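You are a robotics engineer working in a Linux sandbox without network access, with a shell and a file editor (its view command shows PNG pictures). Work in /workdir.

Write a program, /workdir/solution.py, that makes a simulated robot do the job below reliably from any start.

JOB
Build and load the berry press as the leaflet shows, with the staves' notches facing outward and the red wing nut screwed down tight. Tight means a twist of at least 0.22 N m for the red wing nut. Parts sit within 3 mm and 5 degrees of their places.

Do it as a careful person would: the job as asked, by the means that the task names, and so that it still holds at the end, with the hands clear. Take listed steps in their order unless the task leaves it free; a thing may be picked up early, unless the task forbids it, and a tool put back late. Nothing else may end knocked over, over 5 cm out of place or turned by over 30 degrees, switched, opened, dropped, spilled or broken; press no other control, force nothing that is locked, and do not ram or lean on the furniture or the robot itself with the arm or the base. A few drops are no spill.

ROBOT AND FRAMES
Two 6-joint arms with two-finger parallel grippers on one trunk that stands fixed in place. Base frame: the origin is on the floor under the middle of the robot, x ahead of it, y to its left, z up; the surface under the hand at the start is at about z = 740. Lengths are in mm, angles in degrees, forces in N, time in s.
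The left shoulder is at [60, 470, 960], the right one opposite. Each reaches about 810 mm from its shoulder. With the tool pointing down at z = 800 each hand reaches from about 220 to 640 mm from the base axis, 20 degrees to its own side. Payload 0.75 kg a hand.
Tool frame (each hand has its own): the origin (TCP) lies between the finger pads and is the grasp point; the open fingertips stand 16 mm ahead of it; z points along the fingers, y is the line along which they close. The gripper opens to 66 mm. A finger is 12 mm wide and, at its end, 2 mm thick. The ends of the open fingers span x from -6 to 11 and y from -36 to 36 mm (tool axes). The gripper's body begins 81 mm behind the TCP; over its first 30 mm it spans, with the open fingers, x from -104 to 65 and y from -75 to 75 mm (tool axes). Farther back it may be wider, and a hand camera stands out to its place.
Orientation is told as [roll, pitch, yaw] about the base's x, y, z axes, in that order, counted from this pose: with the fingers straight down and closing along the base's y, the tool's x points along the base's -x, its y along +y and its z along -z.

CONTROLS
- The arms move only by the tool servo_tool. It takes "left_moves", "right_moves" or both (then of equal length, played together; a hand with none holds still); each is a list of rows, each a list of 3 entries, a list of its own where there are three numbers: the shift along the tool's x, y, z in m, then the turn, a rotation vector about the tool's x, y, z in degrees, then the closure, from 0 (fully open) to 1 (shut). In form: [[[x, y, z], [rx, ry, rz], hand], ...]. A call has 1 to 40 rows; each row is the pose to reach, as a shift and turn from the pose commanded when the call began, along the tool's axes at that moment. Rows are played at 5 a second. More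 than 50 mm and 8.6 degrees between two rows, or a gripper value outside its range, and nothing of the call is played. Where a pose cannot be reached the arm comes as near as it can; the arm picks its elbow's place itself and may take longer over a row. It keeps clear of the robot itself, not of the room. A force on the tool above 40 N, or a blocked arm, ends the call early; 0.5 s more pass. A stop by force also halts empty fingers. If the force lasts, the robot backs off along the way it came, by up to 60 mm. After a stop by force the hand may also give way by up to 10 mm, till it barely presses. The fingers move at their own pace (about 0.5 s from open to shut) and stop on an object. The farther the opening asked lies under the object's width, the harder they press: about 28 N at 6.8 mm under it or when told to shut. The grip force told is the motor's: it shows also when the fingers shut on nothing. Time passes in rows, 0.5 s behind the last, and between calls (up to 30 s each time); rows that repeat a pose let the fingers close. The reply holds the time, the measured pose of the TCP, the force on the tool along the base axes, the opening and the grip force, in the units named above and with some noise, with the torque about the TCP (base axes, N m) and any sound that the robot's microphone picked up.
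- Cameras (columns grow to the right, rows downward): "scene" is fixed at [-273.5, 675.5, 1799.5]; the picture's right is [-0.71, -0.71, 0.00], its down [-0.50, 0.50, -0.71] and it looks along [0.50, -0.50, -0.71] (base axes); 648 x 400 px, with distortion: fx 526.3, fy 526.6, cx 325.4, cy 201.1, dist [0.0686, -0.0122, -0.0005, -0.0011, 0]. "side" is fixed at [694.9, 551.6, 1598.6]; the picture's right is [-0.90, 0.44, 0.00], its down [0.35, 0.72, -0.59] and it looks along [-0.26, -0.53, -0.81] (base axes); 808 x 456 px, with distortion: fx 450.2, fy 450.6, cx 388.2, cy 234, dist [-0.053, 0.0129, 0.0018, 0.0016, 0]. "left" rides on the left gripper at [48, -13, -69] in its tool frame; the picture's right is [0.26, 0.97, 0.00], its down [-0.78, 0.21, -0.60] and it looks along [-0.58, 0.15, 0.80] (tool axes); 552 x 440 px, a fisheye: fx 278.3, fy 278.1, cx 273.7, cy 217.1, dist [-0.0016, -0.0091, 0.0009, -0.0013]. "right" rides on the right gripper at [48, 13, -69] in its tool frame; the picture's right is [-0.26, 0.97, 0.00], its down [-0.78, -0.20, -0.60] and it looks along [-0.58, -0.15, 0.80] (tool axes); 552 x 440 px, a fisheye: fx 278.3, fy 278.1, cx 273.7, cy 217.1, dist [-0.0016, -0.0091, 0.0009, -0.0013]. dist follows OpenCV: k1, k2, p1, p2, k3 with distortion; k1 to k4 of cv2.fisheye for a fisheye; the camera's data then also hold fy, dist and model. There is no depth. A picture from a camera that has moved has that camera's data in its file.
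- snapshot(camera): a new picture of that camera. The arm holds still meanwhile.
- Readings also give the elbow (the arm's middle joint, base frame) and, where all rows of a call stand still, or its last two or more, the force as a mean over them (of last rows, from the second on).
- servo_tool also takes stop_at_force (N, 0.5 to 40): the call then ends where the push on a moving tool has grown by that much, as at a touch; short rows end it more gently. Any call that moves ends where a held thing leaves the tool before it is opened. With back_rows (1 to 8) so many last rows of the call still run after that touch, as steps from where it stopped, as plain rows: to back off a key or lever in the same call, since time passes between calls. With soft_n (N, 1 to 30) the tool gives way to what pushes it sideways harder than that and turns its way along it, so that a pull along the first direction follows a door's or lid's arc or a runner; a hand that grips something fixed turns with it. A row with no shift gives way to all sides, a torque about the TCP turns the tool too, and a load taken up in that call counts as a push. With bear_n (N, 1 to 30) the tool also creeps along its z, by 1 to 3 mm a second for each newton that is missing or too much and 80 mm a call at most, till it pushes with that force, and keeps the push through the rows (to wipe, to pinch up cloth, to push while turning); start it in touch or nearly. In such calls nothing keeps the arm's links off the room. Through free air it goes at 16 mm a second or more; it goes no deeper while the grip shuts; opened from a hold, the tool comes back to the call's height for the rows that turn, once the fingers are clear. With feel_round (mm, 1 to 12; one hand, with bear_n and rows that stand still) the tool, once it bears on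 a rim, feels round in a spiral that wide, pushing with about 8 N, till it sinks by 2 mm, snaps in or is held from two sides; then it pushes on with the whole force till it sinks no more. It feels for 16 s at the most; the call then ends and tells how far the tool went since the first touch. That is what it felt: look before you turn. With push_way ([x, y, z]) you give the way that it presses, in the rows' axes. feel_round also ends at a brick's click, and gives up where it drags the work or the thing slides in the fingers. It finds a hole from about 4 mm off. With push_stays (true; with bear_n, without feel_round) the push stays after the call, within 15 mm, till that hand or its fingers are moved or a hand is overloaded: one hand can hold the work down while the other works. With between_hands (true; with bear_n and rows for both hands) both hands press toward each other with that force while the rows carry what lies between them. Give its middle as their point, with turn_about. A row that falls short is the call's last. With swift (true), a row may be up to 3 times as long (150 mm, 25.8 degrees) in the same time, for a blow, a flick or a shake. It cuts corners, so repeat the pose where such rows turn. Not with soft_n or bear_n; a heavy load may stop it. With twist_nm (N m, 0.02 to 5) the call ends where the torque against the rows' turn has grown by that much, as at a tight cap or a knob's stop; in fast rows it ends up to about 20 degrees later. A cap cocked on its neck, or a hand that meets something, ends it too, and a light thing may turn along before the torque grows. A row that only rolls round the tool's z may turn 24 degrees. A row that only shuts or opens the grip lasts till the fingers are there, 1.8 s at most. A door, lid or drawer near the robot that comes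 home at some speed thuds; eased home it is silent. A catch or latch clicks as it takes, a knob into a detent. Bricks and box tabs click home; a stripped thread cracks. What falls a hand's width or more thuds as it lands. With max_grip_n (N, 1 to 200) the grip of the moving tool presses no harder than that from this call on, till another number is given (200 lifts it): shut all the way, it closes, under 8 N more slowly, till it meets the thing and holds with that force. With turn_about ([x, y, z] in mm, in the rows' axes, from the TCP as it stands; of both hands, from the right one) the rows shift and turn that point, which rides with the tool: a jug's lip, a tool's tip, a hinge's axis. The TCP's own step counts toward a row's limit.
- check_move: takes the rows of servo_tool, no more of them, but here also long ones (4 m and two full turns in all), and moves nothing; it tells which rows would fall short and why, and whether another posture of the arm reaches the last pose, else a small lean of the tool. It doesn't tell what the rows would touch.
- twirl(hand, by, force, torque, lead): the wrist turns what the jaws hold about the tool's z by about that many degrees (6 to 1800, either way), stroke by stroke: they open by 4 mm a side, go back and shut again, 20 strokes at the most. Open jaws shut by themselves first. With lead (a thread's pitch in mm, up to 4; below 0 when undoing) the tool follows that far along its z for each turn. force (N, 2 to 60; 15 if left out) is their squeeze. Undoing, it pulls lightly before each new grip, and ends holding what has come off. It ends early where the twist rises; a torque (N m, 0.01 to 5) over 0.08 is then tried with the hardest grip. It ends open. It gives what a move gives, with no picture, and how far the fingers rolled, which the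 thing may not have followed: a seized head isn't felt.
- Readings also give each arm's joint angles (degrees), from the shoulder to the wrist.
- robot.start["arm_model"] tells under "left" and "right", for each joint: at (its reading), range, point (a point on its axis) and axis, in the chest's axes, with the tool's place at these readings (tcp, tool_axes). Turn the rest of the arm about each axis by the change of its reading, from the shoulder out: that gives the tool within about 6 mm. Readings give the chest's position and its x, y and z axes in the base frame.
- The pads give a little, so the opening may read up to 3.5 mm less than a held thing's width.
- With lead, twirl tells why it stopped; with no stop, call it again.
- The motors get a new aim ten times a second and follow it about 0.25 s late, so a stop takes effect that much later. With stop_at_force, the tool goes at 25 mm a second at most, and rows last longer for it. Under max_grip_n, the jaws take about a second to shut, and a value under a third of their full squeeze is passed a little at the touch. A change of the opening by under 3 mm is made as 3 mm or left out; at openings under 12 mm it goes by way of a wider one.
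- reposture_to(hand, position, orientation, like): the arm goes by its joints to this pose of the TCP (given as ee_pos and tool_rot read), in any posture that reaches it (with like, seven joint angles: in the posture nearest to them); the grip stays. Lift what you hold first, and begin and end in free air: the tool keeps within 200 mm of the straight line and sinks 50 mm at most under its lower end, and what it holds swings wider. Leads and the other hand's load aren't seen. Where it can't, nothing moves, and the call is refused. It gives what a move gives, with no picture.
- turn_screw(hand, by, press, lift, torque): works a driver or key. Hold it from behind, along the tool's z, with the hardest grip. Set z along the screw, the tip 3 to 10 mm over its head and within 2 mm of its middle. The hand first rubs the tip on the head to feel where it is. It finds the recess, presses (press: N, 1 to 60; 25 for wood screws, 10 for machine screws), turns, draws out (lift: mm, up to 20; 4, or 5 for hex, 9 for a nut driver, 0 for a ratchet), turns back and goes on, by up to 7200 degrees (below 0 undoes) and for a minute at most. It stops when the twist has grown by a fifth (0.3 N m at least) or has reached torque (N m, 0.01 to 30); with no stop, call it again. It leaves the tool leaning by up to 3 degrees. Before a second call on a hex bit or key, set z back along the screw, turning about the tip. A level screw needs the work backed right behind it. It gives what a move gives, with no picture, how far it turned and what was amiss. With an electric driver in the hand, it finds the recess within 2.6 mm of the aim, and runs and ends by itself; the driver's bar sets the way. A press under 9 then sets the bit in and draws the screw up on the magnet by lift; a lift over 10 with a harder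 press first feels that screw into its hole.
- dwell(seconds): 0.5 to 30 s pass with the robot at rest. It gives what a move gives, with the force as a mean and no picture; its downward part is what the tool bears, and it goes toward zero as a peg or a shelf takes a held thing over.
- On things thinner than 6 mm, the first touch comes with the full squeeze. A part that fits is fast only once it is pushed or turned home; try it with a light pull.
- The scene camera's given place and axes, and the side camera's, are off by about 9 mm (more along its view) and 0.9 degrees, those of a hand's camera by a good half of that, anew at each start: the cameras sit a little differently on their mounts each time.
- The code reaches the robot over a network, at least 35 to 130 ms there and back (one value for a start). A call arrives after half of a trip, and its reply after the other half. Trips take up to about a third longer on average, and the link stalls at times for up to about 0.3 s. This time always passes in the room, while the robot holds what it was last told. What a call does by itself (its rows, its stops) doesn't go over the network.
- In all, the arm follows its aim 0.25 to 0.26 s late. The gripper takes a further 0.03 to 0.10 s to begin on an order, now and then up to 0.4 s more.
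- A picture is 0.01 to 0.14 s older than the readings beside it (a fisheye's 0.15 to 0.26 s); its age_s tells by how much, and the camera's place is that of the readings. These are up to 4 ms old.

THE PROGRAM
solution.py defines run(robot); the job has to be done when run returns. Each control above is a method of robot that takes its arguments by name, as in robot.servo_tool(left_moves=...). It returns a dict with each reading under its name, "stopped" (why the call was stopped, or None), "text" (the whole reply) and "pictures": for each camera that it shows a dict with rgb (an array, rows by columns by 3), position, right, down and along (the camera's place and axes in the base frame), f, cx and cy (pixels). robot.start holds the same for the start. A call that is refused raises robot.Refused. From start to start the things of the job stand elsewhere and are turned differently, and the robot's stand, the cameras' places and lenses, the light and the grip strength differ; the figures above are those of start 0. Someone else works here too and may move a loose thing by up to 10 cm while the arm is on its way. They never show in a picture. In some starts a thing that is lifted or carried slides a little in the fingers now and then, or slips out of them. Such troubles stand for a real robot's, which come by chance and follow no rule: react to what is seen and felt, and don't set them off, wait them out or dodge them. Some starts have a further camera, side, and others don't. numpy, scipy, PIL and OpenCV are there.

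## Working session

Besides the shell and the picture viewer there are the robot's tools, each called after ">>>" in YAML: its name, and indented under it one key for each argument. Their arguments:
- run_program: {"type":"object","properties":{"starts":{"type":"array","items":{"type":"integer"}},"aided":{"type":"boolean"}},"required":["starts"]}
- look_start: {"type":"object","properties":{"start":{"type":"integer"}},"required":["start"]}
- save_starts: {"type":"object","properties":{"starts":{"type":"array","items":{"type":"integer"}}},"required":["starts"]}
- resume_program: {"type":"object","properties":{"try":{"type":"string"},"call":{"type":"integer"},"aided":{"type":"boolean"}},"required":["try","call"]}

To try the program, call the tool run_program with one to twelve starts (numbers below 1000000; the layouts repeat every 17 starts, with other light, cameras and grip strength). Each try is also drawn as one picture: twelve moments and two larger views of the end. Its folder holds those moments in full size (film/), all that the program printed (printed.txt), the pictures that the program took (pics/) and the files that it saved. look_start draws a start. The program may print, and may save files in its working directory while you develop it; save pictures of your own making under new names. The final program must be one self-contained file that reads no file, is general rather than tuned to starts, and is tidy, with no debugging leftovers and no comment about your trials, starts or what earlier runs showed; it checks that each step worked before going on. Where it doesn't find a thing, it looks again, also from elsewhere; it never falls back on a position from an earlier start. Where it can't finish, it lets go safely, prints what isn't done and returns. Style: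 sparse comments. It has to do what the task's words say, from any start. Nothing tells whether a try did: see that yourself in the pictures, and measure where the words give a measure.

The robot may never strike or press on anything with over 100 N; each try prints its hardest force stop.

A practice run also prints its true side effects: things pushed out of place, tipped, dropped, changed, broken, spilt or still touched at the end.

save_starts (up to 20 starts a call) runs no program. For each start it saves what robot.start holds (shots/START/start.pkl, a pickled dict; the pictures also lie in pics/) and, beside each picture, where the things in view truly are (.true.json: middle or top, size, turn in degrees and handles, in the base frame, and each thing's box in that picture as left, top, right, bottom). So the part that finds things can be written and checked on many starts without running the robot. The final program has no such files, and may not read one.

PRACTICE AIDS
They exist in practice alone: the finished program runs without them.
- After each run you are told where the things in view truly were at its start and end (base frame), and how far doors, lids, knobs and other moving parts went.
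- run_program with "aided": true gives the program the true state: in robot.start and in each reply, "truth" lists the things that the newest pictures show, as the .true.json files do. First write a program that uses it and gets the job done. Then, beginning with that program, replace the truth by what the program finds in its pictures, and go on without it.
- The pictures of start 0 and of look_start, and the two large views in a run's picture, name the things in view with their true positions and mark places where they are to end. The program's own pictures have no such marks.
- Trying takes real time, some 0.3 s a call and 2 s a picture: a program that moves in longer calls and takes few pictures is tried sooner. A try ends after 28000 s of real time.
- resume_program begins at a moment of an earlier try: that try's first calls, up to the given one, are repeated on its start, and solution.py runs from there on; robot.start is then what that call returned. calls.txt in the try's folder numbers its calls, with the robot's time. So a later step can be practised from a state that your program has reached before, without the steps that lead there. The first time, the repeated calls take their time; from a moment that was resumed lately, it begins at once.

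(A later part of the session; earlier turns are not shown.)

```bash
cd /workdir && cat src/50_bench.py
```

```text
# ---------------------------------------------------------------- the bench

class Seat:
    """A place on the press: its pose on the base and the depth to which it holds a part.

    The part comes from `aside` to the `mouth` and goes down by `stages`; into a `narrow` one it creeps.
    It slides home by itself from the height `fall`. Where the seat doesn't guide it, `play` is how far off it may end.
    """

    def __init__(self, kind, at, depth, stages, aside=(0, 0), mouth=(0, 0), narrow=False, fall=0.0, play=None):
        self.kind, self.at, self.depth, self.stages = kind, at, depth, stages
        self.aside, self.mouth, self.narrow, self.fall, self.play = pose(*aside), pose(*mouth), narrow, fall, play

    def error(self, T):
        """How far a part at this pose on the base is from its place, along and about the seat's axes."""
        T = inv(self.at) @ T
        spin = wrap(yaw_of(T), self.kind.period) * (self.kind not in (PLATE, NUT))
        return np.r_[apply(T, self.kind.middle) - self.kind.middle, lean_of(T), spin]

    def rejects(self, T):
        d = self.error(T)
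        return bool(d[2] > 4 or (abs(d[4]) > 3.3 and self.kind is not STAVE) or (self.play and norm(d[:2]) > self.play))


LOAD, THREAD = FLOOR + 62, 195.0
SEATS = {
    BAG: [Seat(BAG, pose(yaw=a) @ pose(y=29.5, z=FLOOR), 17.5, [7.5], (0, 12), play=1.9) for a in (0, 180)],
    STAVE: [Seat(STAVE, pose(yaw=a) @ pose(y=62.7, z=FLOOR), 17.5, [7.5], (0, 8)) for a in range(0, 360, 36)],
    HOOP: [Seat(HOOP, pose(z=FLOOR + 77.6), 18, [], fall=10.5, play=2.0)],
    BOARD: [Seat(BOARD, pose(yaw=a) @ pose(y=27.5, z=LOAD), 33, [29, 24, 18], (0, 12), (0, -1.6), narrow=True, play=2.2)
            for a in (0, 180)],
    BLOCK: [Seat(BLOCK, pose(yaw=a) @ pose(x=24, z=LOAD + 13.7), 27, [17, 6], (10, 0), (2, 0), play=2.0) for a in (0, 180)],
    PLATE: [Seat(PLATE, pose(z=LOAD + 49.7), SPINDLE_TOP - LOAD - 49.7, [49, 43, 30], narrow=True)],
    NUT: [Seat(NUT, pose(z=THREAD), SPINDLE_TOP - THREAD, [11], narrow=True, fall=3)],
}
SWEEPS = ([(-5, 250, -5), (25, 250, -5), (55, 270, -5), (55, 470, 8), (25, 470, 8), (-5, 470, 8)],
          [(-20, 380, 0), (10, 360, 0), (40, 360, 0), (70, 400, 0), (40, 520, 15), (10, 520, 15), (10, 210, -15), (40, 210, -15)])
ARM_DOUBT, TUMBLED = (4, 4, 3, 0.6, 0.6, 0.6), (6, 6, 6, 3, 3, 8)
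PLAY = {BAG: (2, 1, 2.5, 1.5, 0.5, 5), HOOP: (2.5, 0.7, 2.5, 4, 5, 2.5)}


class Unfinished(Exception):
    pass


class Bench:
    """What is known of the table, and the ways to look at it and to move over it."""

    def __init__(self, robot):
        self.arms = {side: Arm(robot, side) for side in SHOULDER}
        self.base = self.front = self.busy = None
        self.things, self.missing, self.fixtures, self.walls = [], [], [], np.zeros((0, 3))

    def of(self, kind):
        return [thing for thing in self.things if thing.kind is kind]

    def relief(self, *without):
        press = apply(self.base, np.vstack([BASE.skin(1.5), SPINDLE.skin(1.5), SPOUT.skin(1.5)]))
        loose = [thing.points() for thing in self.things + self.fixtures if thing not in without]
        return Relief(np.vstack([press, self.walls + 330 * EZ] + loose))

    @staticmethod
    def outlook(side, angle, radius, tilt, z=1030):
        angle *= -np.sign(SHOULDER[side][1])
        return pose(*(SHOULDER[side] + polar(angle, radius))[:2], z, angle) @ turn(EY * -tilt) @ DOWN

    def cloud(self, arm):
        """Points of the hand and its load in the tool's frame, and the lowest of them."""
        if arm.held:
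            shape = arm.held.kind.shape
            return np.vstack([hand_cloud(arm.side, round(arm.width)), apply(arm.grip, shape.skin(4))]), arm.grip[:3, 3]
        return hand_cloud(arm.side, round(arm.width)), np.array([4.0, 0, 16])

    def travel(self, arm, goal):
        if self.busy not in (None, arm):
            self.park(self.busy)
        self.busy = arm
        if not arm.synced:
            arm.sync()
        path = route(arm.side, arm.tool, goal, *self.cloud(arm), self.relief(arm.held), 780 if arm.held else 825)
        arm.sag = SAG
        arm.follow(path + np.linspace(0, arm.offset - arm.bias, len(path)), CARRY if arm.held else FAST)
        arm.offset = arm.bias
        log('arrived', change(goal, arm.tool))  #D

    def park(self, arm):
        self.busy = None
        goal = self.outlook(arm.side, -10, 260, 0, 1060)
        if self.base is None:
            arm.follow([joints(arm.side, goal)], FAST, 0)
        else:
            self.travel(arm, goal)
        self.busy = None

    def sweep(self, arm, goals):
        shots = []
        for goal in goals:
            if self.base is None:
                arm.follow([joints(arm.side, goal)], FAST)
            else:
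                self.travel(arm, goal)
            shots.append((arm.picture(), arm.q))
        self.park(arm)
        return shots

    def closeups(self, side):
        """Tool poses from which an arm sees the base from as near as it can."""
        for aslant in (-25, 25):
            yaw = heading(self.base[:3, 3] - SHOULDER[side]) + aslant
            reach = (self.base[:3, 3] - polar(yaw, 110) - SHOULDER[side]) * [1, 1, 0]
            p = SHOULDER[side] + unit(reach) * min(norm(reach), 590)
            yield lean_to_reach(side, pose(*p[:2], 985, yaw) @ DOWN, np.zeros(3))

    def tune_arms(self, shots):
        base, offsets = calibrate([arm.view(*shot) for arm in shots for shot in shots[arm]])
        if base is not None:
            self.base = base
            for arm in shots:
                arm.offset = arm.bias = offsets[arm.side]
            log('base', offset(base), offsets)  #D

    def survey(self):
        """Looks the table over, tunes cameras and arms on the base, and notes where the parts are."""
        for arm in self.arms.values():
            arm.sync()
            self.park(arm)
        shots = {arm: [] for arm in self.arms.values()}
        for places in SWEEPS:
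            for arm in shots:
                shots[arm] += self.sweep(arm, [self.outlook(arm.side, *place) for place in places])
                arm.tune_camera(shots[arm])
            self.tune_arms(shots)
            if self.base is None:
                continue
            for arm in shots:
                shots[arm] += self.sweep(arm, self.closeups(arm.side))
            self.tune_arms(shots)
            views = [arm.view(*shot) for arm in shots for shot in shots[arm]]
            self.front, self.walls, self.things, self.fixtures = table_front(views), walls(views), [], []
            log('front', self.front)  #D
            if min([self.gather(views, kind) for kind in (HOOP, STAVE, BAG, NUT, PLATE, BLOCK, BOARD)]) > 0.3:
                break
        if self.base is None:
            raise Unfinished('the press base was not found')

    def overlooks(self, p):
        """Arms and tool poses from which a point of the table and its surroundings can be seen."""
        side = min(SHOULDER, key=lambda side: norm(p - SHOULDER[side]))
        reach, inward = (p - SHOULDER[side])[:2], -np.sign(SHOULDER[side][1])
        for aslant, short in ((0, 70), (14, 150), (-14, 150), (0, 0)):
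            radius = np.clip(norm(reach) - short, 210, 470)
            tilt = np.clip((norm(reach) - short - radius) / 6, -15, 20)
            yield self.arms[side], self.outlook(side, np.clip(inward * heading(reach) + aslant, -30, 70), radius, tilt)

    def lose(self, thing):
        """Gives up a part's place. A stave is looked for later, when those in the rack no longer hide it."""
        log('LOST', thing.kind.name, thing.T[:3, 3])  #D
        self.things.remove(thing)
        if thing.kind is STAVE and norm((thing.T - self.base)[:2, 3]) > 150:
            self.missing.append(thing)
        else:
            self.find(thing)

    def find(self, thing):
        """Looks for a part, standing or lying: first near the place where it was, then all over the table."""
        kind, views = thing.kind, []
        tours = [[place] for place in self.overlooks(thing.T[:3, 3])]
        tours += [[(arm, self.outlook(side, *place)) for place in sweep] for sweep in SWEEPS for side, arm in self.arms.items()]
        self.fixtures.append(thing)
        try:
            for tour in tours:
                for arm, goal in tour:
                    self.travel(arm, goal)
                    views.append(arm.view())
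                    views[-1].own += [Body(t.kind.parts, t.T, seen=0) for t in self.of(kind)]
                bodies = [body for view in views[-len(tour):] for rest in [kind] + LYING.get(kind, []) for body in spot(view, rest)]
                best = max(filter(self.vacant, bodies), key=lambda body: body.merit, default=None)
                log('search', *[(round(float(b.merit), 2), offset(b.T)[[0, 1, 2, 5]], int(lean_of(b.kind.parts[0][1]))) for b in sorted(bodies, key=lambda b: -b.merit)[:3]])  #D
                if best and best.merit > (0.2 if tour is tours[-1] else 0.3):
                    thing.T, thing.seat, thing.amiss = best.T @ best.kind.parts[0][1], None, False
                    break
            else:
                raise Unfinished('the ' + kind.name + ' was not found again')
        finally:
            self.fixtures.remove(thing)
        self.things.append(thing)
        if thing.lying and kind is STAVE:
            self.study(thing)

    def study(self, stave):
        """Looks at a lying stave from several sides, to tell its ends and its faces apart."""
        middle, relief = pose(*STAVE.middle), self.relief()
        p, along = apply(stave.T, STAVE.middle), heading(stave.T[:3, 2])
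        arm = min(self.arms.values(), key=lambda arm: norm(p - SHOULDER[arm.side]))
        ways = [stave.T @ middle @ turn(EX * flip) @ pose(yaw=roll) @ inv(middle) for flip in (0, 180) for roll in range(0, 360, 90)]
        scores = np.zeros(len(ways))
        for yaw in (90, 135, 45, -45, -135, -90):
            goal = lean_to_reach(arm.side, pose(*p, along + yaw) @ pose(-55, 0, 95) @ DOWN, np.array([-55, 0, 95]))
            if rate(arm.side, goal, OPEN, relief, 0) == np.inf:
                continue
            self.travel(arm, goal)
            pic = arm.picture()
            for i, stave.T in enumerate(list(ways)):
                body = self.look(arm, {stave: TUMBLED}, False, 26, arm.view(pic))[1][stave]
                scores[i] += body.score
                ways[i] = body.T if body.score > 0.4 else stave.T
            log('study', yaw, scores)  #D
        stave.T = ways[scores.argmax()]

    def check_base(self, arm):
        view, bodies = self.look(arm, press=True, reach=20)
        if view.score > 0.5:
            arm.adopt(view)
        return view.score > 0.5

    def place_base(self, arm):
        """Measures where the base has been shifted to, and takes along what is seated on it; False if it isn't seen."""
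        pic, steady, fits = arm.picture(), (1, 1, 3, 0.5, 0.5, 0.3), []
        found = sight_base(arm.view(pic), steady, yaw_of(self.base))
        load = [(t.kind.shape, inv(self.base) @ t.T) for t in self.things if t.seat]
        for spin in span(18, 9):
            view, body = arm.view(pic), Body(PRESS + load, (found[1] if found else self.base) @ pose(yaw=spin), (8, 8, 0, 0, 0, 3))
            fit(view, [body], steady, 24)
            fits.append((view, body))
        view, body = max(fits, key=lambda f: f[1].score)
        log('place base %.2f' % body.score, bool(found), change(self.base, body.T))  #D
        show(view, {'press': body})  #D
        if body.score < (0.42 if load else 0.63):
            return False
        for thing in self.things:
            thing.T = body.T @ inv(self.base) @ thing.T if thing.seat else thing.T
        self.base = body.T
        arm.adopt(view)
        return True

    def find_base(self):
        for arm, goal in self.overlooks(self.base[:3, 3]):
            self.travel(arm, goal)
            if self.place_base(arm):
                return
        raise Unfinished('the press base was not found again')

    def vacant(self, body):
        """Whether a body that was seen can be a further part, going by the ones that are known."""
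        kind, eye = body.kind, body.view.camera[:3, 3]
        p = apply(body.T, kind.middle)
        if any(np.linalg.norm((t.points() - p)[:, :2], axis=1).min() < 8 for t in self.things):
            return False
        known = [(t.kind.shape, t.T, 1) for t in self.things]
        explained = covered(eye, eye + 3 * (apply(body.T @ kind.parts[0][1], kind.shape.skin(6)) - eye), known).mean()
        return explained < 0.5 and norm((p - self.base[:3, 3])[:2]) > 80 and p[0] > self.front - 50

    def gather(self, views, kind):
        """Adds the missing parts of a kind that the views show; returns the least merit among them."""
        merits = [1.0]
        for group, fixture, shifts in ((STAVE_ROWS, RACK, span(88, 44)), (BAG_PAIR, TRAY, [0])):
            best = group.shape is kind.shape and not self.of(kind) and spot_group(views, group, shifts)
            if best and best.merit > 0.2:
                facing = best.T @ pose(yaw=180 * (best.T[0, 1] > 0))
                self.things += [Thing(kind, facing @ at) for _, at in group.parts]
                self.fixtures.append(Thing(fixture, best.T))
                merits.append(best.merit)
                log('group', group.name, offset(best.T), best.merit)  #D
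        if len(self.of(kind)) < len(SEATS[kind]):
            for body in sorted((body for view in views for body in spot(view, kind)), key=lambda b: -b.merit):
                if len(self.of(kind)) < len(SEATS[kind]) and body.merit > 0.2 and self.vacant(body):
                    self.things.append(Thing(kind, body.T))
                    merits.append(body.merit)
                    log('found', kind.name, offset(body.T), body.merit)  #D
        return min(merits) * (len(self.of(kind)) == len(SEATS[kind]))

    @staticmethod
    def feel_grip(arm, view):
        """Measures how the part sits in the fingers: much as before, unless the picture speaks against that."""
        play = np.array(PLAY.get(arm.held.kind, (2.5, 0.7, 2.5, 1.5, 5, 2.5)))
        droop, twist = (span(2 * s, 2) if s > 3 else [0] for s in play[3::2])
        pitch = span(12, 1.5) if play[4] > 3 else [0]
        kept, slid = (Body(arm.held.kind.parts, arm.grip, share * play, held=True, pivot=arm.grasp.pads) for share in (0.25, 1))
        swing(view, slid, [span(6, 2), [0], span(6, 2), droop, pitch, twist])
        fit(view, [slid], reach=6)
        fit(view, [kept], reach=3)
        best = slid if slid.score > max(kept.score + 0.03, 0.32) else kept
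        log('grip %.2f %.2f' % (kept.score, slid.score), best.d)  #D
        arm.grip = best.T

    def look(self, arm, doubts=None, press=False, reach=14, view=None):
        """Fits the press and the doubted things to a picture, and to a new one the held part; returns the view and the bodies."""
        fresh, view, doubts = not view, view or arm.view(), doubts or {}
        view.masks.update({colour: view.mask(shade) for colour, shade in (ON_PRESS if press or arm.held else ON_TABLE).items()})
        if arm.held and fresh:
            self.feel_grip(arm, view)
        bodies = {'press': Body(PRESS, self.base, seen=press)}
        for thing in self.things:
            if thing is arm.held:
                bodies[thing] = Body(thing.kind.parts, arm.grip, held=True)
            elif norm(thing.T[:3, 3] - view.camera[:3, 3]) < 330 or thing in doubts:
                middle = pose(*apply(thing.T, thing.kind.middle), yaw_of(thing.T))
                bodies[thing] = Body(thing.kind.parts, thing.T, doubts.get(thing, 0), pivot=middle, seen=thing in doubts)
        fit(view, list(bodies.values()), ARM_DOUBT, reach)
        show(view, bodies)  #D
        return view, bodies

    def register(self, arm, doubts=None, reach=16):
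        """Measures where the hand is over the press, searching round the expected place; False if the press isn't there."""
        views = [self.look(arm, doubts, True, reach)[0]]
        for shift in sorted(product(span(24, 12), span(24, 12), [0]), key=norm):
            if views[-1].score > 0.43:
                break
            view = arm.view(views[0].pic)
            view.tool = shifted(view.tool, shift)
            views.append(self.look(arm, doubts, True, 16, view)[0])
        views[0].score += 0.1
        view = max(views, key=lambda view: view.score)
        log('aim %.2f' % (view.score - 0.1 * (view is views[0])), 'TRIES %d' % len(views) if len(views) > 1 else '', change(arm.tool, view.tool))  #D
        if view.score > 0.33:
            arm.adopt(view)
        return view.score > 0.33
```

```bash
cd /workdir && cat src/55_planner.py src/60_hands.py
```

```text
# ---------------------------------------------------------------- choosing moves

def clearance(seat):
    """How far a part has to rise to be free."""
    return seat.depth + 5 if seat else 20


def handiness(shoulder, origin, p):
    """What it costs to use a place of the table for something that comes from the origin."""
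    return norm(p - origin) + 3 * abs(norm((p - shoulder)[:2]) - 430)


def cheapest(ways, count):
    """The best few of some ways to hold a part, for each arm."""
    ranked = sorted(ways, key=lambda key: ways[key][0] + key[1].cost)
    return [key for side in SHOULDER for key in [key for key in ranked if key[0] == side][:count]]


class Planner(Bench):
    @staticmethod
    def holds(kind, T, relief, rise, how=station):
        """Cost and pose for each arm and grasp that can hold a part there."""
        found = {(side, grasp): how(side, kind, T, grasp, relief, rise) for side in SHOULDER for grasp in GRASPS[kind]}
        return {key: value for key, value in found.items() if value[0] < np.inf}

    def takes(self, thing):
        """The ways to take a part from where it is."""
        relief = self.relief(thing)
        found = self.holds(thing.kind, thing.T, relief, clearance(thing.seat))
        if thing.kind is BLOCK and not thing.seat and min([cost for cost, _ in found.values()], default=np.inf) > 4:
            askew = self.holds(BLOCK, thing.T, relief, clearance(None), skewed)
            found = {key: value for key, value in askew.items() if key[1].width < 30} | found
        return found

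    def spots(self, kind, relief, order, tight=False):
        """Free poses on the table, in the order of a cost of their places."""
        nearest = max(self.front + (10 if tight else kind.radius - 10), 245)
        places = [np.array([x, y, TABLE]) for x in np.arange(nearest, 640, 20) for y in range(-560, 561, 20)]
        cloud = apply(kind.parts[0][1], kind.shape.skin(4)) * [1, 1, 0]
        for p in sorted(places, key=order)[:500]:
            for yaw in range(0, kind.period, 45):
                if relief.room(apply(pose(*p, yaw), cloud)) >= (7.5 if tight else 12):
                    yield pose(*p, yaw)

    def halts(self, thing, seat, relief):
        """Where a part may be put down to be taken up anew: the pose, the seat if it is one, and what that costs."""
        for other in SEATS[thing.kind]:
            if other is not seat and all(t.seat is not other for t in self.things):
                yield self.base @ other.at, other, 7 if other.play else 3
        for tight in (False, True):
            for T in self.spots(thing.kind, relief, lambda p: max(norm((p - s)[:2]) for s in SHOULDER.values()), tight):
                yield T, None, (20 if thing.kind is STAVE else 3) + 10 * tight

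    def righting(self, thing):
        """A move that stands a lying part up, or else lays it down so that this can be done."""
        kind, relief = thing.kind, self.relief(thing)
        thing.T = shifted(thing.T, max(0, TABLE - thing.points()[:, 2].min()) * EZ)
        down = np.round(thing.T[2, :3])
        rest = turn(Rotation.align_vectors([EZ], [down])[0].as_rotvec(degrees=True)) @ pose(*-kind.middle)
        laid = Kind(kind.name, kind.shape, 360, TABLE, [shifted(rest, -apply(rest, kind.shape.skin(4))[:, 2].min() * EZ)])

        def costs(side, T, grasps):
            found = {grasp: rate(side, T @ grasp.T, grasp.opening, relief, clearance(None)) + grasp.cost for grasp in grasps}
            return {grasp: cost for grasp, cost in found.items() if cost < np.inf}
        steep, options = [grasp for grasp in RIGHTING[kind] if lean_of(grasp.T @ DOWN) < 65], []
        for side, target in product(SHOULDER, (kind, laid)):
            picks = costs(side, thing.T, steep if target is kind else RIGHTING[kind])
            order = partial(handiness, SHOULDER[side], thing.T[:3, 3])
            for T in islice(self.spots(target, relief, order), 400 if picks else 0):
                goal = T @ target.parts[0][1]
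                ends = costs(side, goal, sorted(picks, key=picks.get)[:6])
                onward = 0 if target is kind else 10 + min(costs(side, goal, steep).values(), default=np.inf) if ends else np.inf
                options += [(picks[grasp] + cost + onward + 2 * thing.failures[side, grasp], thing, self.arms[side], grasp, thing.T, goal, None)
                            for grasp, cost in ends.items()]
        best = min(options, key=lambda o: o[0], default=[np.inf])
        log('RIGHT', kind.name, 'cost %.1f' % best[0], len(options), best[0] < np.inf and lean_of(best[5]))  #D
        return best[1:] if best[0] < np.inf else None

    def plan(self, things, seat):
        """The next move toward filling a seat: thing, arm, grasp, the thing's pose, its goal and the seat there."""
        kind, picks, options = seat.kind, {thing: self.takes(thing) for thing in things}, []
        if kind is STAVE:
            awkward = [t for t in things if picks[t] and min(cost + key[1].cost * 9 for key, (cost, _) in picks[t].items()) > 9]
            things = [t for t in things if t.seat] or awkward or things
        relief = self.relief(*things[:len(things) == 1], *[t for t in things if t.seat is seat])
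        if kind is HOOP:
            relief = self.relief(*things, *self.of(STAVE))
        ends = self.holds(kind, self.base @ seat.at, relief, clearance(seat), partial(station, period=15) if kind is NUT else station)

        def pair(thing, places, then, there):
            for key in picks[thing].keys() & places.keys():
                cost = picks[thing][key][0] + places[key][0] + key[1].cost + then + 2 * thing.failures[key]
                options.append((cost, thing, self.arms[key[0]], key[1], picks[thing][key][1], places[key][1], there))
        for thing in things:
            pair(thing, ends, 0, seat)
        if ends and min([o[0] for o in options], default=99) > (8 if seat.narrow else 11):
            thing = min(things, key=lambda t: min([cost for cost, _ in picks[t].values()], default=np.inf))
            first, last = cheapest(picks[thing], 12), cheapest(ends, 12)
            relief, enough = self.relief(thing), len(options) + 100
            for T, there, extra in self.halts(thing, seat, relief) if first else ():
                rise = clearance(there)
                onward = min(station(side, kind, T, grasp, relief, rise)[0] + ends[side, grasp][0] + grasp.cost for side, grasp in last)
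                if onward < np.inf:
                    places = {key: station(key[0], kind, T, key[1], relief, rise) for key in (picks[thing] if there else first)}
                    pair(thing, {key: place for key, place in places.items() if place[0] < np.inf}, onward + extra, there)
                if len(options) > enough:
                    break
        best = min(options, key=lambda o: o[0], default=[np.inf])
        log('plan', kind.name, SEATS[kind].index(seat), 'cost %.1f' % best[0], len(ends), [len(p) for p in picks.values()])  #D
        return best[1:] if best[0] < np.inf else None

    @staticmethod
    def awkwardness(p):
        """About how many extra moves the job takes with the base at this point."""
        left, right = (norm((p - SHOULDER[side])[:2]) for side in ('left', 'right'))
        ring = np.array([p + polar(a, 62) for a in range(0, 360, 18)])
        far = [np.linalg.norm((ring - SHOULDER[side])[:, :2], axis=1) > 564 for side in ('left', 'right')]
        if min(left, right) > 530 or (far[0] & far[1]).any():
            return 100 + min(left, right) / 100
        return far[0].sum() * 0.6 + np.clip((right - 570) / 16, 0, 7)

    def better_place(self):
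        """A pull on the base that pays, if any: the arm, the shift, and the parts that lie in the way."""
        here = self.base[:3, 3]
        movable = [t for t in self.things if t.kind not in (STAVE, BAG)]
        fixed = np.vstack([t.points()[::5] for t in self.things + self.fixtures if t not in movable] + [self.walls])
        trees = [cKDTree(P[:, :2]) for P in [fixed] + [t.points()[::5] for t in movable]]
        feet = np.vstack([BASE.skin(4), SPOUT.skin(4)]) @ self.base[:3, :3].T
        feet = feet[np.linalg.norm(feet[:, :2], axis=1) > 100][::4, :2]

        def room(p):
            return np.array([min(tree.query(feet + p[:2])[0].min(), tree.query(p[:2])[0] - 98) for tree in trees])
        needed, best = np.minimum(room(here) - 1, 12), (self.awkwardness(here), None, None, [])
        for side, aslant, length in product(SHOULDER, span(24, 6), range(20, 200, 10)):
            shift = polar(heading(SHOULDER[side] - here) + aslant, length)
            goal = here + shift
            cost = max(self.awkwardness(goal + polar(a, 7)) for a in (-45, 45)) + 1 + length / 120 + (aslant / 14) ** 2
            if cost >= best[0] or goal[0] < min(self.front + 100, here[0]) or room(goal)[0] < 18:
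                continue
            blocked = (room(goal) < 18) | (np.array([room(p) for p in np.linspace(here, goal, 10)]) < needed).any(0)
            cost += 2.5 * blocked.sum()
            if not blocked[0] and cost < best[0] and self.rim_grasp(side, shift) is not None:
                best = cost, side, shift, [t for t, b in zip(movable, blocked[1:]) if b]
        return best[1:]

    def clearing(self, thing, shift):
        """A move that takes a part out of the way of the base."""
        kind, relief = thing.kind, self.relief(thing)
        picks = self.takes(thing)
        first = sorted(picks, key=lambda key: picks[key][0] + key[1].cost)[:10]
        track = np.linspace(self.base[:3, 3], self.base[:3, 3] + shift, 10)
        home = SHOULDER[min(SHOULDER, key=lambda side: norm(thing.T[:3, 3] - SHOULDER[side]))]

        def order(p):
            close = np.linalg.norm(track - p, axis=1).min() < 145 + kind.radius
            return norm(p - thing.T[:3, 3]) + 3 * max(0, abs(norm((p - home)[:2]) - 430) - 110) + 1e4 * close
        for T in self.spots(kind, relief, order):
            for side, grasp in first:
                cost, goal = station(side, kind, T, grasp, relief, clearance(None))
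                if cost < 3.5:
                    return thing, self.arms[side], grasp, picks[side, grasp][1], goal, None
        return None

    def rim_grasp(self, side, shift):
        """A tool pose on the base's rim from which an arm can draw it that way."""
        poses = [pose(*self.base[:3, 3], heading(shift)) @ Grasp((94.2, 0, 59.5), yaw, 0, 5).T for yaw in (90, 270)]
        return next((T for T in poses if reachable(side, T) and reachable(side, shifted(T, 1.3 * shift))), None)


# ---------------------------------------------------------------- handling

GENTLE = (7, 3)
NUDGE = 3.0
SLACK = {BAG: 6, HOOP: 4}  # the fingers may open no wider between these and the staves


class Snagged(Exception):
    """The held part can't go on into its seat as it is."""


class Handler(Planner):
    rack_known = False

    def roomy(self, arm, T):
        return self.relief().room(apply(T, hand_cloud(arm.side, OPEN))) >= 7.5

    def pick(self, thing, arm, grasp, T, rise):
        """Looks at a part from just behind the grasp and takes it; False if it isn't as expected."""
        kind, twist = thing.kind, inv(thing.T) @ T
        hover = T @ grasp.T @ pose(z=-BACK)
        opening = OPEN if abs(wrap(yaw_of(twist), kind.period)) > 1 else grasp.opening
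        wide = OPEN if self.roomy(arm, hover) else opening
        if abs(arm.width - wide) > 4:
            arm.open(wide)
        self.travel(arm, hover)
        if not self.sight(arm, thing) or max(gap(T, thing.T @ twist)) > 12:
            thing.failures[arm.side, grasp] += 0.5
            return False
        if thing.amiss and not thing.seat.rejects(inv(self.base) @ thing.T):
            log('fine after all', kind.name, thing.seat.error(inv(self.base) @ thing.T), true_error(self, thing))  #D
            thing.amiss = False
            return False
        goal = thing.T @ twist @ grasp.entry
        near = goal @ pose(z=-28)
        arm.closure = 1 - opening / OPEN
        arm.follow(arm.line(goal @ pose(z=-38)) + arm.line(near, goal @ pose(z=-38)))
        arm.settle(near, within=1.2)
        arm.move(goal, GENTLE)
        arm.settle(goal, within=1.8)
        arm.close(200)
        log('gripped', arm.width, grasp.width, arm.squeeze, change(goal, arm.tool))  #D
        if kind is STAVE and grasp.width < 12 < arm.width < 15:
            arm.open(17)
            arm.move(shifted(arm.tool, 5 * EZ), GENTLE)
            arm.close(200)
            log('gripped again', arm.width, change(goal, arm.tool))  #D
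        if not -4.5 < arm.width - grasp.width < 3.5:
            thing.failures[arm.side, grasp] += 1
            self.release(arm, opening)
            return False
        off = offset(inv(arm.tool) @ thing.T @ twist @ grasp.T) * [1, 0, 1, 0, 1, 0]
        arm.held, arm.grasp, arm.grip, arm.girth = thing, grasp, motion(off) @ inv(grasp.T), arm.width
        thing.seat, thing.amiss = None, False
        arm.move(shifted(arm.tool, rise * EZ), GENTLE, rest=0)
        return True

    def sight(self, arm, thing):
        """Measures a part's pose from near by; False if it isn't there."""
        kind = thing.kind
        mates = [t for t in self.of(kind) if norm(t.T[:3, 3] - thing.T[:3, 3]) < 110 and bool(t.seat) == bool(thing.seat)]
        doubt = (1.5, 1.5, 0.5, 1, 1, 3) if thing.seat else (1.5, 1.5, 0, 1, 1, 2) if kind is STAVE else (6, 6, 0, 0, 0, 6)
        view, bodies = self.look(arm, {t: TUMBLED if t.lying else doubt for t in mates}, bool(thing.seat), 26)
        if kind is STAVE and not self.rack_known:
            self.rack_known = True
            self.flip_staves()
            flipped = self.look(arm, {t: doubt for t in mates}, False, 26, arm.view(view.pic))[1]
            log('rack', [round(sum(b[t].score for t in mates), 1) for b in (bodies, flipped)])  #D
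            if sum(flipped[t].score - bodies[t].score for t in mates) > 0:
                return False
            self.flip_staves()
        good = merit(view, bodies[thing])
        log('sight', kind.name, 'score %.2f merit %.2f' % (bodies[thing].score, good), bodies[thing].d, change(arm.tool, view.tool))  #D
        if bodies[thing].score < 0.35 or (good < 0.08 and not thing.seat):
            if not thing.seat or bodies[thing].score < 0.25:
                self.lose(thing)
            return False
        arm.adopt(view)
        thing.T = bodies[thing].T
        return True

    def flip_staves(self):
        for thing in self.of(STAVE):
            thing.T = thing.T @ pose(yaw=180)

    def aim(self, arm, goal, seat, reach=6):
        """Looks at the held part and its seat; returns the tool pose that puts the one in the other."""
        doubts = {t: (0.7, 0.7, 0.5, 0.7, 0.7, 1) for t in self.things if t.seat and seat.kind not in (BAG, STAVE)}
        if not self.register(arm, doubts, reach):
            self.find_base()
            raise Snagged
        arm.bias = 0.8 * arm.bias + 0.2 * arm.offset
        if arm.askew:
            raise Snagged
        return goal @ inv(arm.grip)

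    def align(self, arm, goal, seat, height):
        """Steadies the held part that high over its goal, by eye; returns the tool pose at the goal."""
        for _ in range(3):
            T = goal @ inv(arm.grip)
            arm.settle(lean_to_reach(arm.side, shifted(T, height * EZ), arm.grip[:3, 3]), arm.grip[:3, 3], 0.7)
            T = self.aim(arm, goal, seat)
            d = arm.miss(shifted(T, height * EZ), arm.grip[:3, 3])
            log('gate', d)  #D
            if norm(d[:2]) < 1.1 and norm(d[3:]) < 2.2:
                break
        return T

    def present(self, arm, goal, seat, stray):
        """Brings the held part to rest just over the mouth of its seat; returns the tool pose under it at the goal's level."""
        frame, depth, gate = self.base @ seat.at, seat.depth, 8 if seat.narrow else 4
        start, goal = (frame @ shift @ inv(frame) @ goal for shift in (seat.aside, seat.mouth @ pose(*stray)))
        self.travel(arm, lean_to_reach(arm.side, shifted(start @ inv(arm.grip), (depth + 16) * EZ), arm.grip[:3, 3]))
        T = self.aim(arm, goal, seat, 16)
        over, low = (lean_to_reach(arm.side, shifted(T, (depth + h) * EZ), arm.grip[:3, 3]) for h in (14, gate))
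        arm.follow(arm.line(over) + arm.line(low, over), GENTLE)
        return self.align(arm, goal, seat, depth + gate)

    @staticmethod
    def sink(arm, T, height, most=np.inf):
        """Lowers the held part straight down to that height over its goal; returns the height it has reached."""
        arm.move(shifted(arm.tool, max(arm.miss(T, arm.grip[:3, 3])[2] + height, -most) * EZ), CREEP, rest=1)
        log('sunk to', height, arm.miss(T, arm.grip[:3, 3]), arm.force)  #D
        return -arm.miss(T, arm.grip[:3, 3])[2]

    def creep(self, arm, T, height):
        """Lowers the held part in small steps, and keeps it on its line."""
        for _ in range(int((-arm.miss(T, arm.grip[:3, 3])[2] - height) / 3) + 2):
            reached = self.sink(arm, T, height, 3)
            if reached < height + 1:
                break
            arm.steer(shifted(T, reached * EZ), arm.grip[:3, 3], 0.7)

    def lower(self, arm, goal, seat, stray):
        """Takes the held part down to its goal."""
        if seat.play and max(gap(arm.tool @ arm.grip, goal)) < 12:
            return self.bed(arm, goal, seat, NUDGE)
        T = self.present(arm, goal, seat, stray)
        grip = arm.grip
        if seat.narrow:
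            self.creep(arm, T, seat.depth - 1)
        for height in seat.stages:
            reached = self.sink(arm, T, height)
            if reached > height + 7:
                raise Snagged
            if seat.kind is BOARD:
                self.look(arm)
                if gap(grip, arm.grip)[1] > 5:
                    raise Snagged
                arm.steer(shifted(T, reached * EZ), arm.grip[:3, 3], 0.9)
        if seat.play and not seat.fall:
            self.bed(arm, goal, seat, min(seat.stages) - 1)
        elif not any(self.sink(arm, T, seat.fall - 2) < seat.fall + limit for limit in (1.5, 4.5)):
            raise Snagged

    def bed(self, arm, goal, seat, height):
        """The last millimetres into a seat that doesn't guide the part."""
        T = self.align(arm, goal, seat, height)
        height = self.sink(arm, T, 0.5)
        if height > 4.5:
            raise Snagged
        arm.settle(shifted(T, height * EZ), arm.grip[:3, 3], 0.8)

    def stand(self, arm, goal):
        """Takes the held part down to a place on the table."""
        T, point = goal @ inv(arm.grip), arm.grip[:3, 3]
        self.travel(arm, lean_to_reach(arm.side, shifted(T, 18 * EZ), point))
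        arm.settle(lean_to_reach(arm.side, shifted(T, 8 * EZ), point), point, 3)
        if not any(self.sink(arm, T, -2) < limit for limit in (1.5, 14)):
            raise Snagged

    def put(self, arm, goal, seat, stray=(0, 0)):
        """Sets the held part down; where it hangs, backs off and returns False."""
        thing = arm.held
        try:
            if seat:
                self.lower(arm, goal, seat, stray)
            else:
                self.stand(arm, goal)
        except Snagged:
            log('SNAGGED', gap(inv(arm.grasp.T), arm.grip))  #D
            arm.sag, low = SAG, apply(arm.tool @ arm.grip, thing.kind.shape.skin(4))[:, 2].min()
            arm.move(shifted(arm.tool, max(0, goal[2, 3] + clearance(seat) + 5 - low) * EZ), GENTLE)
            return False
        thing.T, thing.seat = goal, seat
        self.release(arm, min(arm.width + SLACK.get(thing.kind, OPEN), arm.grasp.opening + 2))
        if seat:
            self.inspect(arm, thing)
        return True

    def set_aside(self, arm):
        """Puts the held part on a free spot of the table."""
        kind, relief, grasp = arm.held.kind, self.relief(arm.held), copy(arm.grasp)
        for grasp.T, most in product((inv(arm.grip), arm.grasp.T), (4, 12)):
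            for T in self.spots(kind, relief, partial(handiness, SHOULDER[arm.side], arm.tool[:3, 3])):
                cost, goal = station(arm.side, kind, T, grasp, relief, clearance(None))
                if cost < most + (lean_of(grasp.T @ DOWN) / 30) ** 2:
                    arm.grip = inv(grasp.T)
                    return self.put(arm, goal, None)
        return False

    def release(self, arm, opening):
        arm.ease()
        arm.open(opening)
        hover = arm.tool @ pose(z=-BACK)
        arm.move(hover, (10, 3), rest=0)
        if self.roomy(arm, hover):
            arm.open()

    def inspect(self, arm, thing):
        """Measures how a part and its mate sit in their seats, and marks those that have to be set again."""
        pic = arm.picture()
        view, bodies = self.look(arm, {thing: (2, 2, 3, 3, 3, 3)}, True, 12, arm.view(pic))
        error = thing.seat.error(inv(self.base) @ bodies[thing].T)
        log('PLACED', thing.kind.name, 'score %.2f' % bodies[thing].score, error)  #D
        mates = [thing]
        if thing.seat.play and error[2] < 4:
            mates = [t for t in self.of(thing.kind) if t.seat]
            for t in mates:
                t.T = pose(*t.T[:2, 3], TABLE + t.seat.at[2, 3], yaw_of(t.T))
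            view, bodies = self.look(arm, {t: (2, 2, 0, 0, 0, 3) for t in mates}, True, 12, arm.view(pic))
        arm.adopt(view)
        for t in mates:
            if t is thing or bodies[t].score > 0.55:
                t.T = bodies[t].T
                t.amiss = t.seat.rejects(inv(self.base) @ t.T) or bodies[t].score < 0.3
            log('seated' if t is thing else 'mate', t.kind.name, 'score %.2f' % bodies[t].score, t.seat.error(inv(self.base) @ t.T), 'AMISS' * bool(t.amiss), true_error(self, t))  #D

    def recover(self, arm):
        """After a move that was cut short: lifts the hand clear, and finds the part again if it has fallen."""
        thing = arm.held
        dropped = thing and arm.width < arm.girth / 2
        log('RECOVER', thing and thing.kind.name, 'held' * bool(arm.held), 'dropped' * bool(dropped), arm.tool[:3, 3], arm.width)  #D
        arm.sync()
        if dropped:
            T, arm.held = arm.tool @ arm.grip, None
            free = [seat for seat in SEATS[thing.kind] if all(t.seat is not seat for t in self.things)]
            thing.seat = next((seat for seat in free if norm((T - self.base @ seat.at)[:2, 3]) < 15), None)
            thing.T = pose(*T[:2, 3], TABLE + thing.seat.at[2, 3] if thing.seat else thing.kind.level, yaw_of(T))
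        elif not arm.held:
            arm.open(max(arm.width, 14))
        arm.move(lean_to_reach(arm.side, shifted(arm.tool, 30 * EZ), np.zeros(3)), GENTLE)
        if dropped:
            arm.move(lean_to_reach(arm.side, shifted(arm.tool, 40 * EZ), np.zeros(3)))
            arm.open()
            if thing.seat:
                self.inspect(arm, thing)
                thing.amiss = True
            else:
                self.lose(thing)
```

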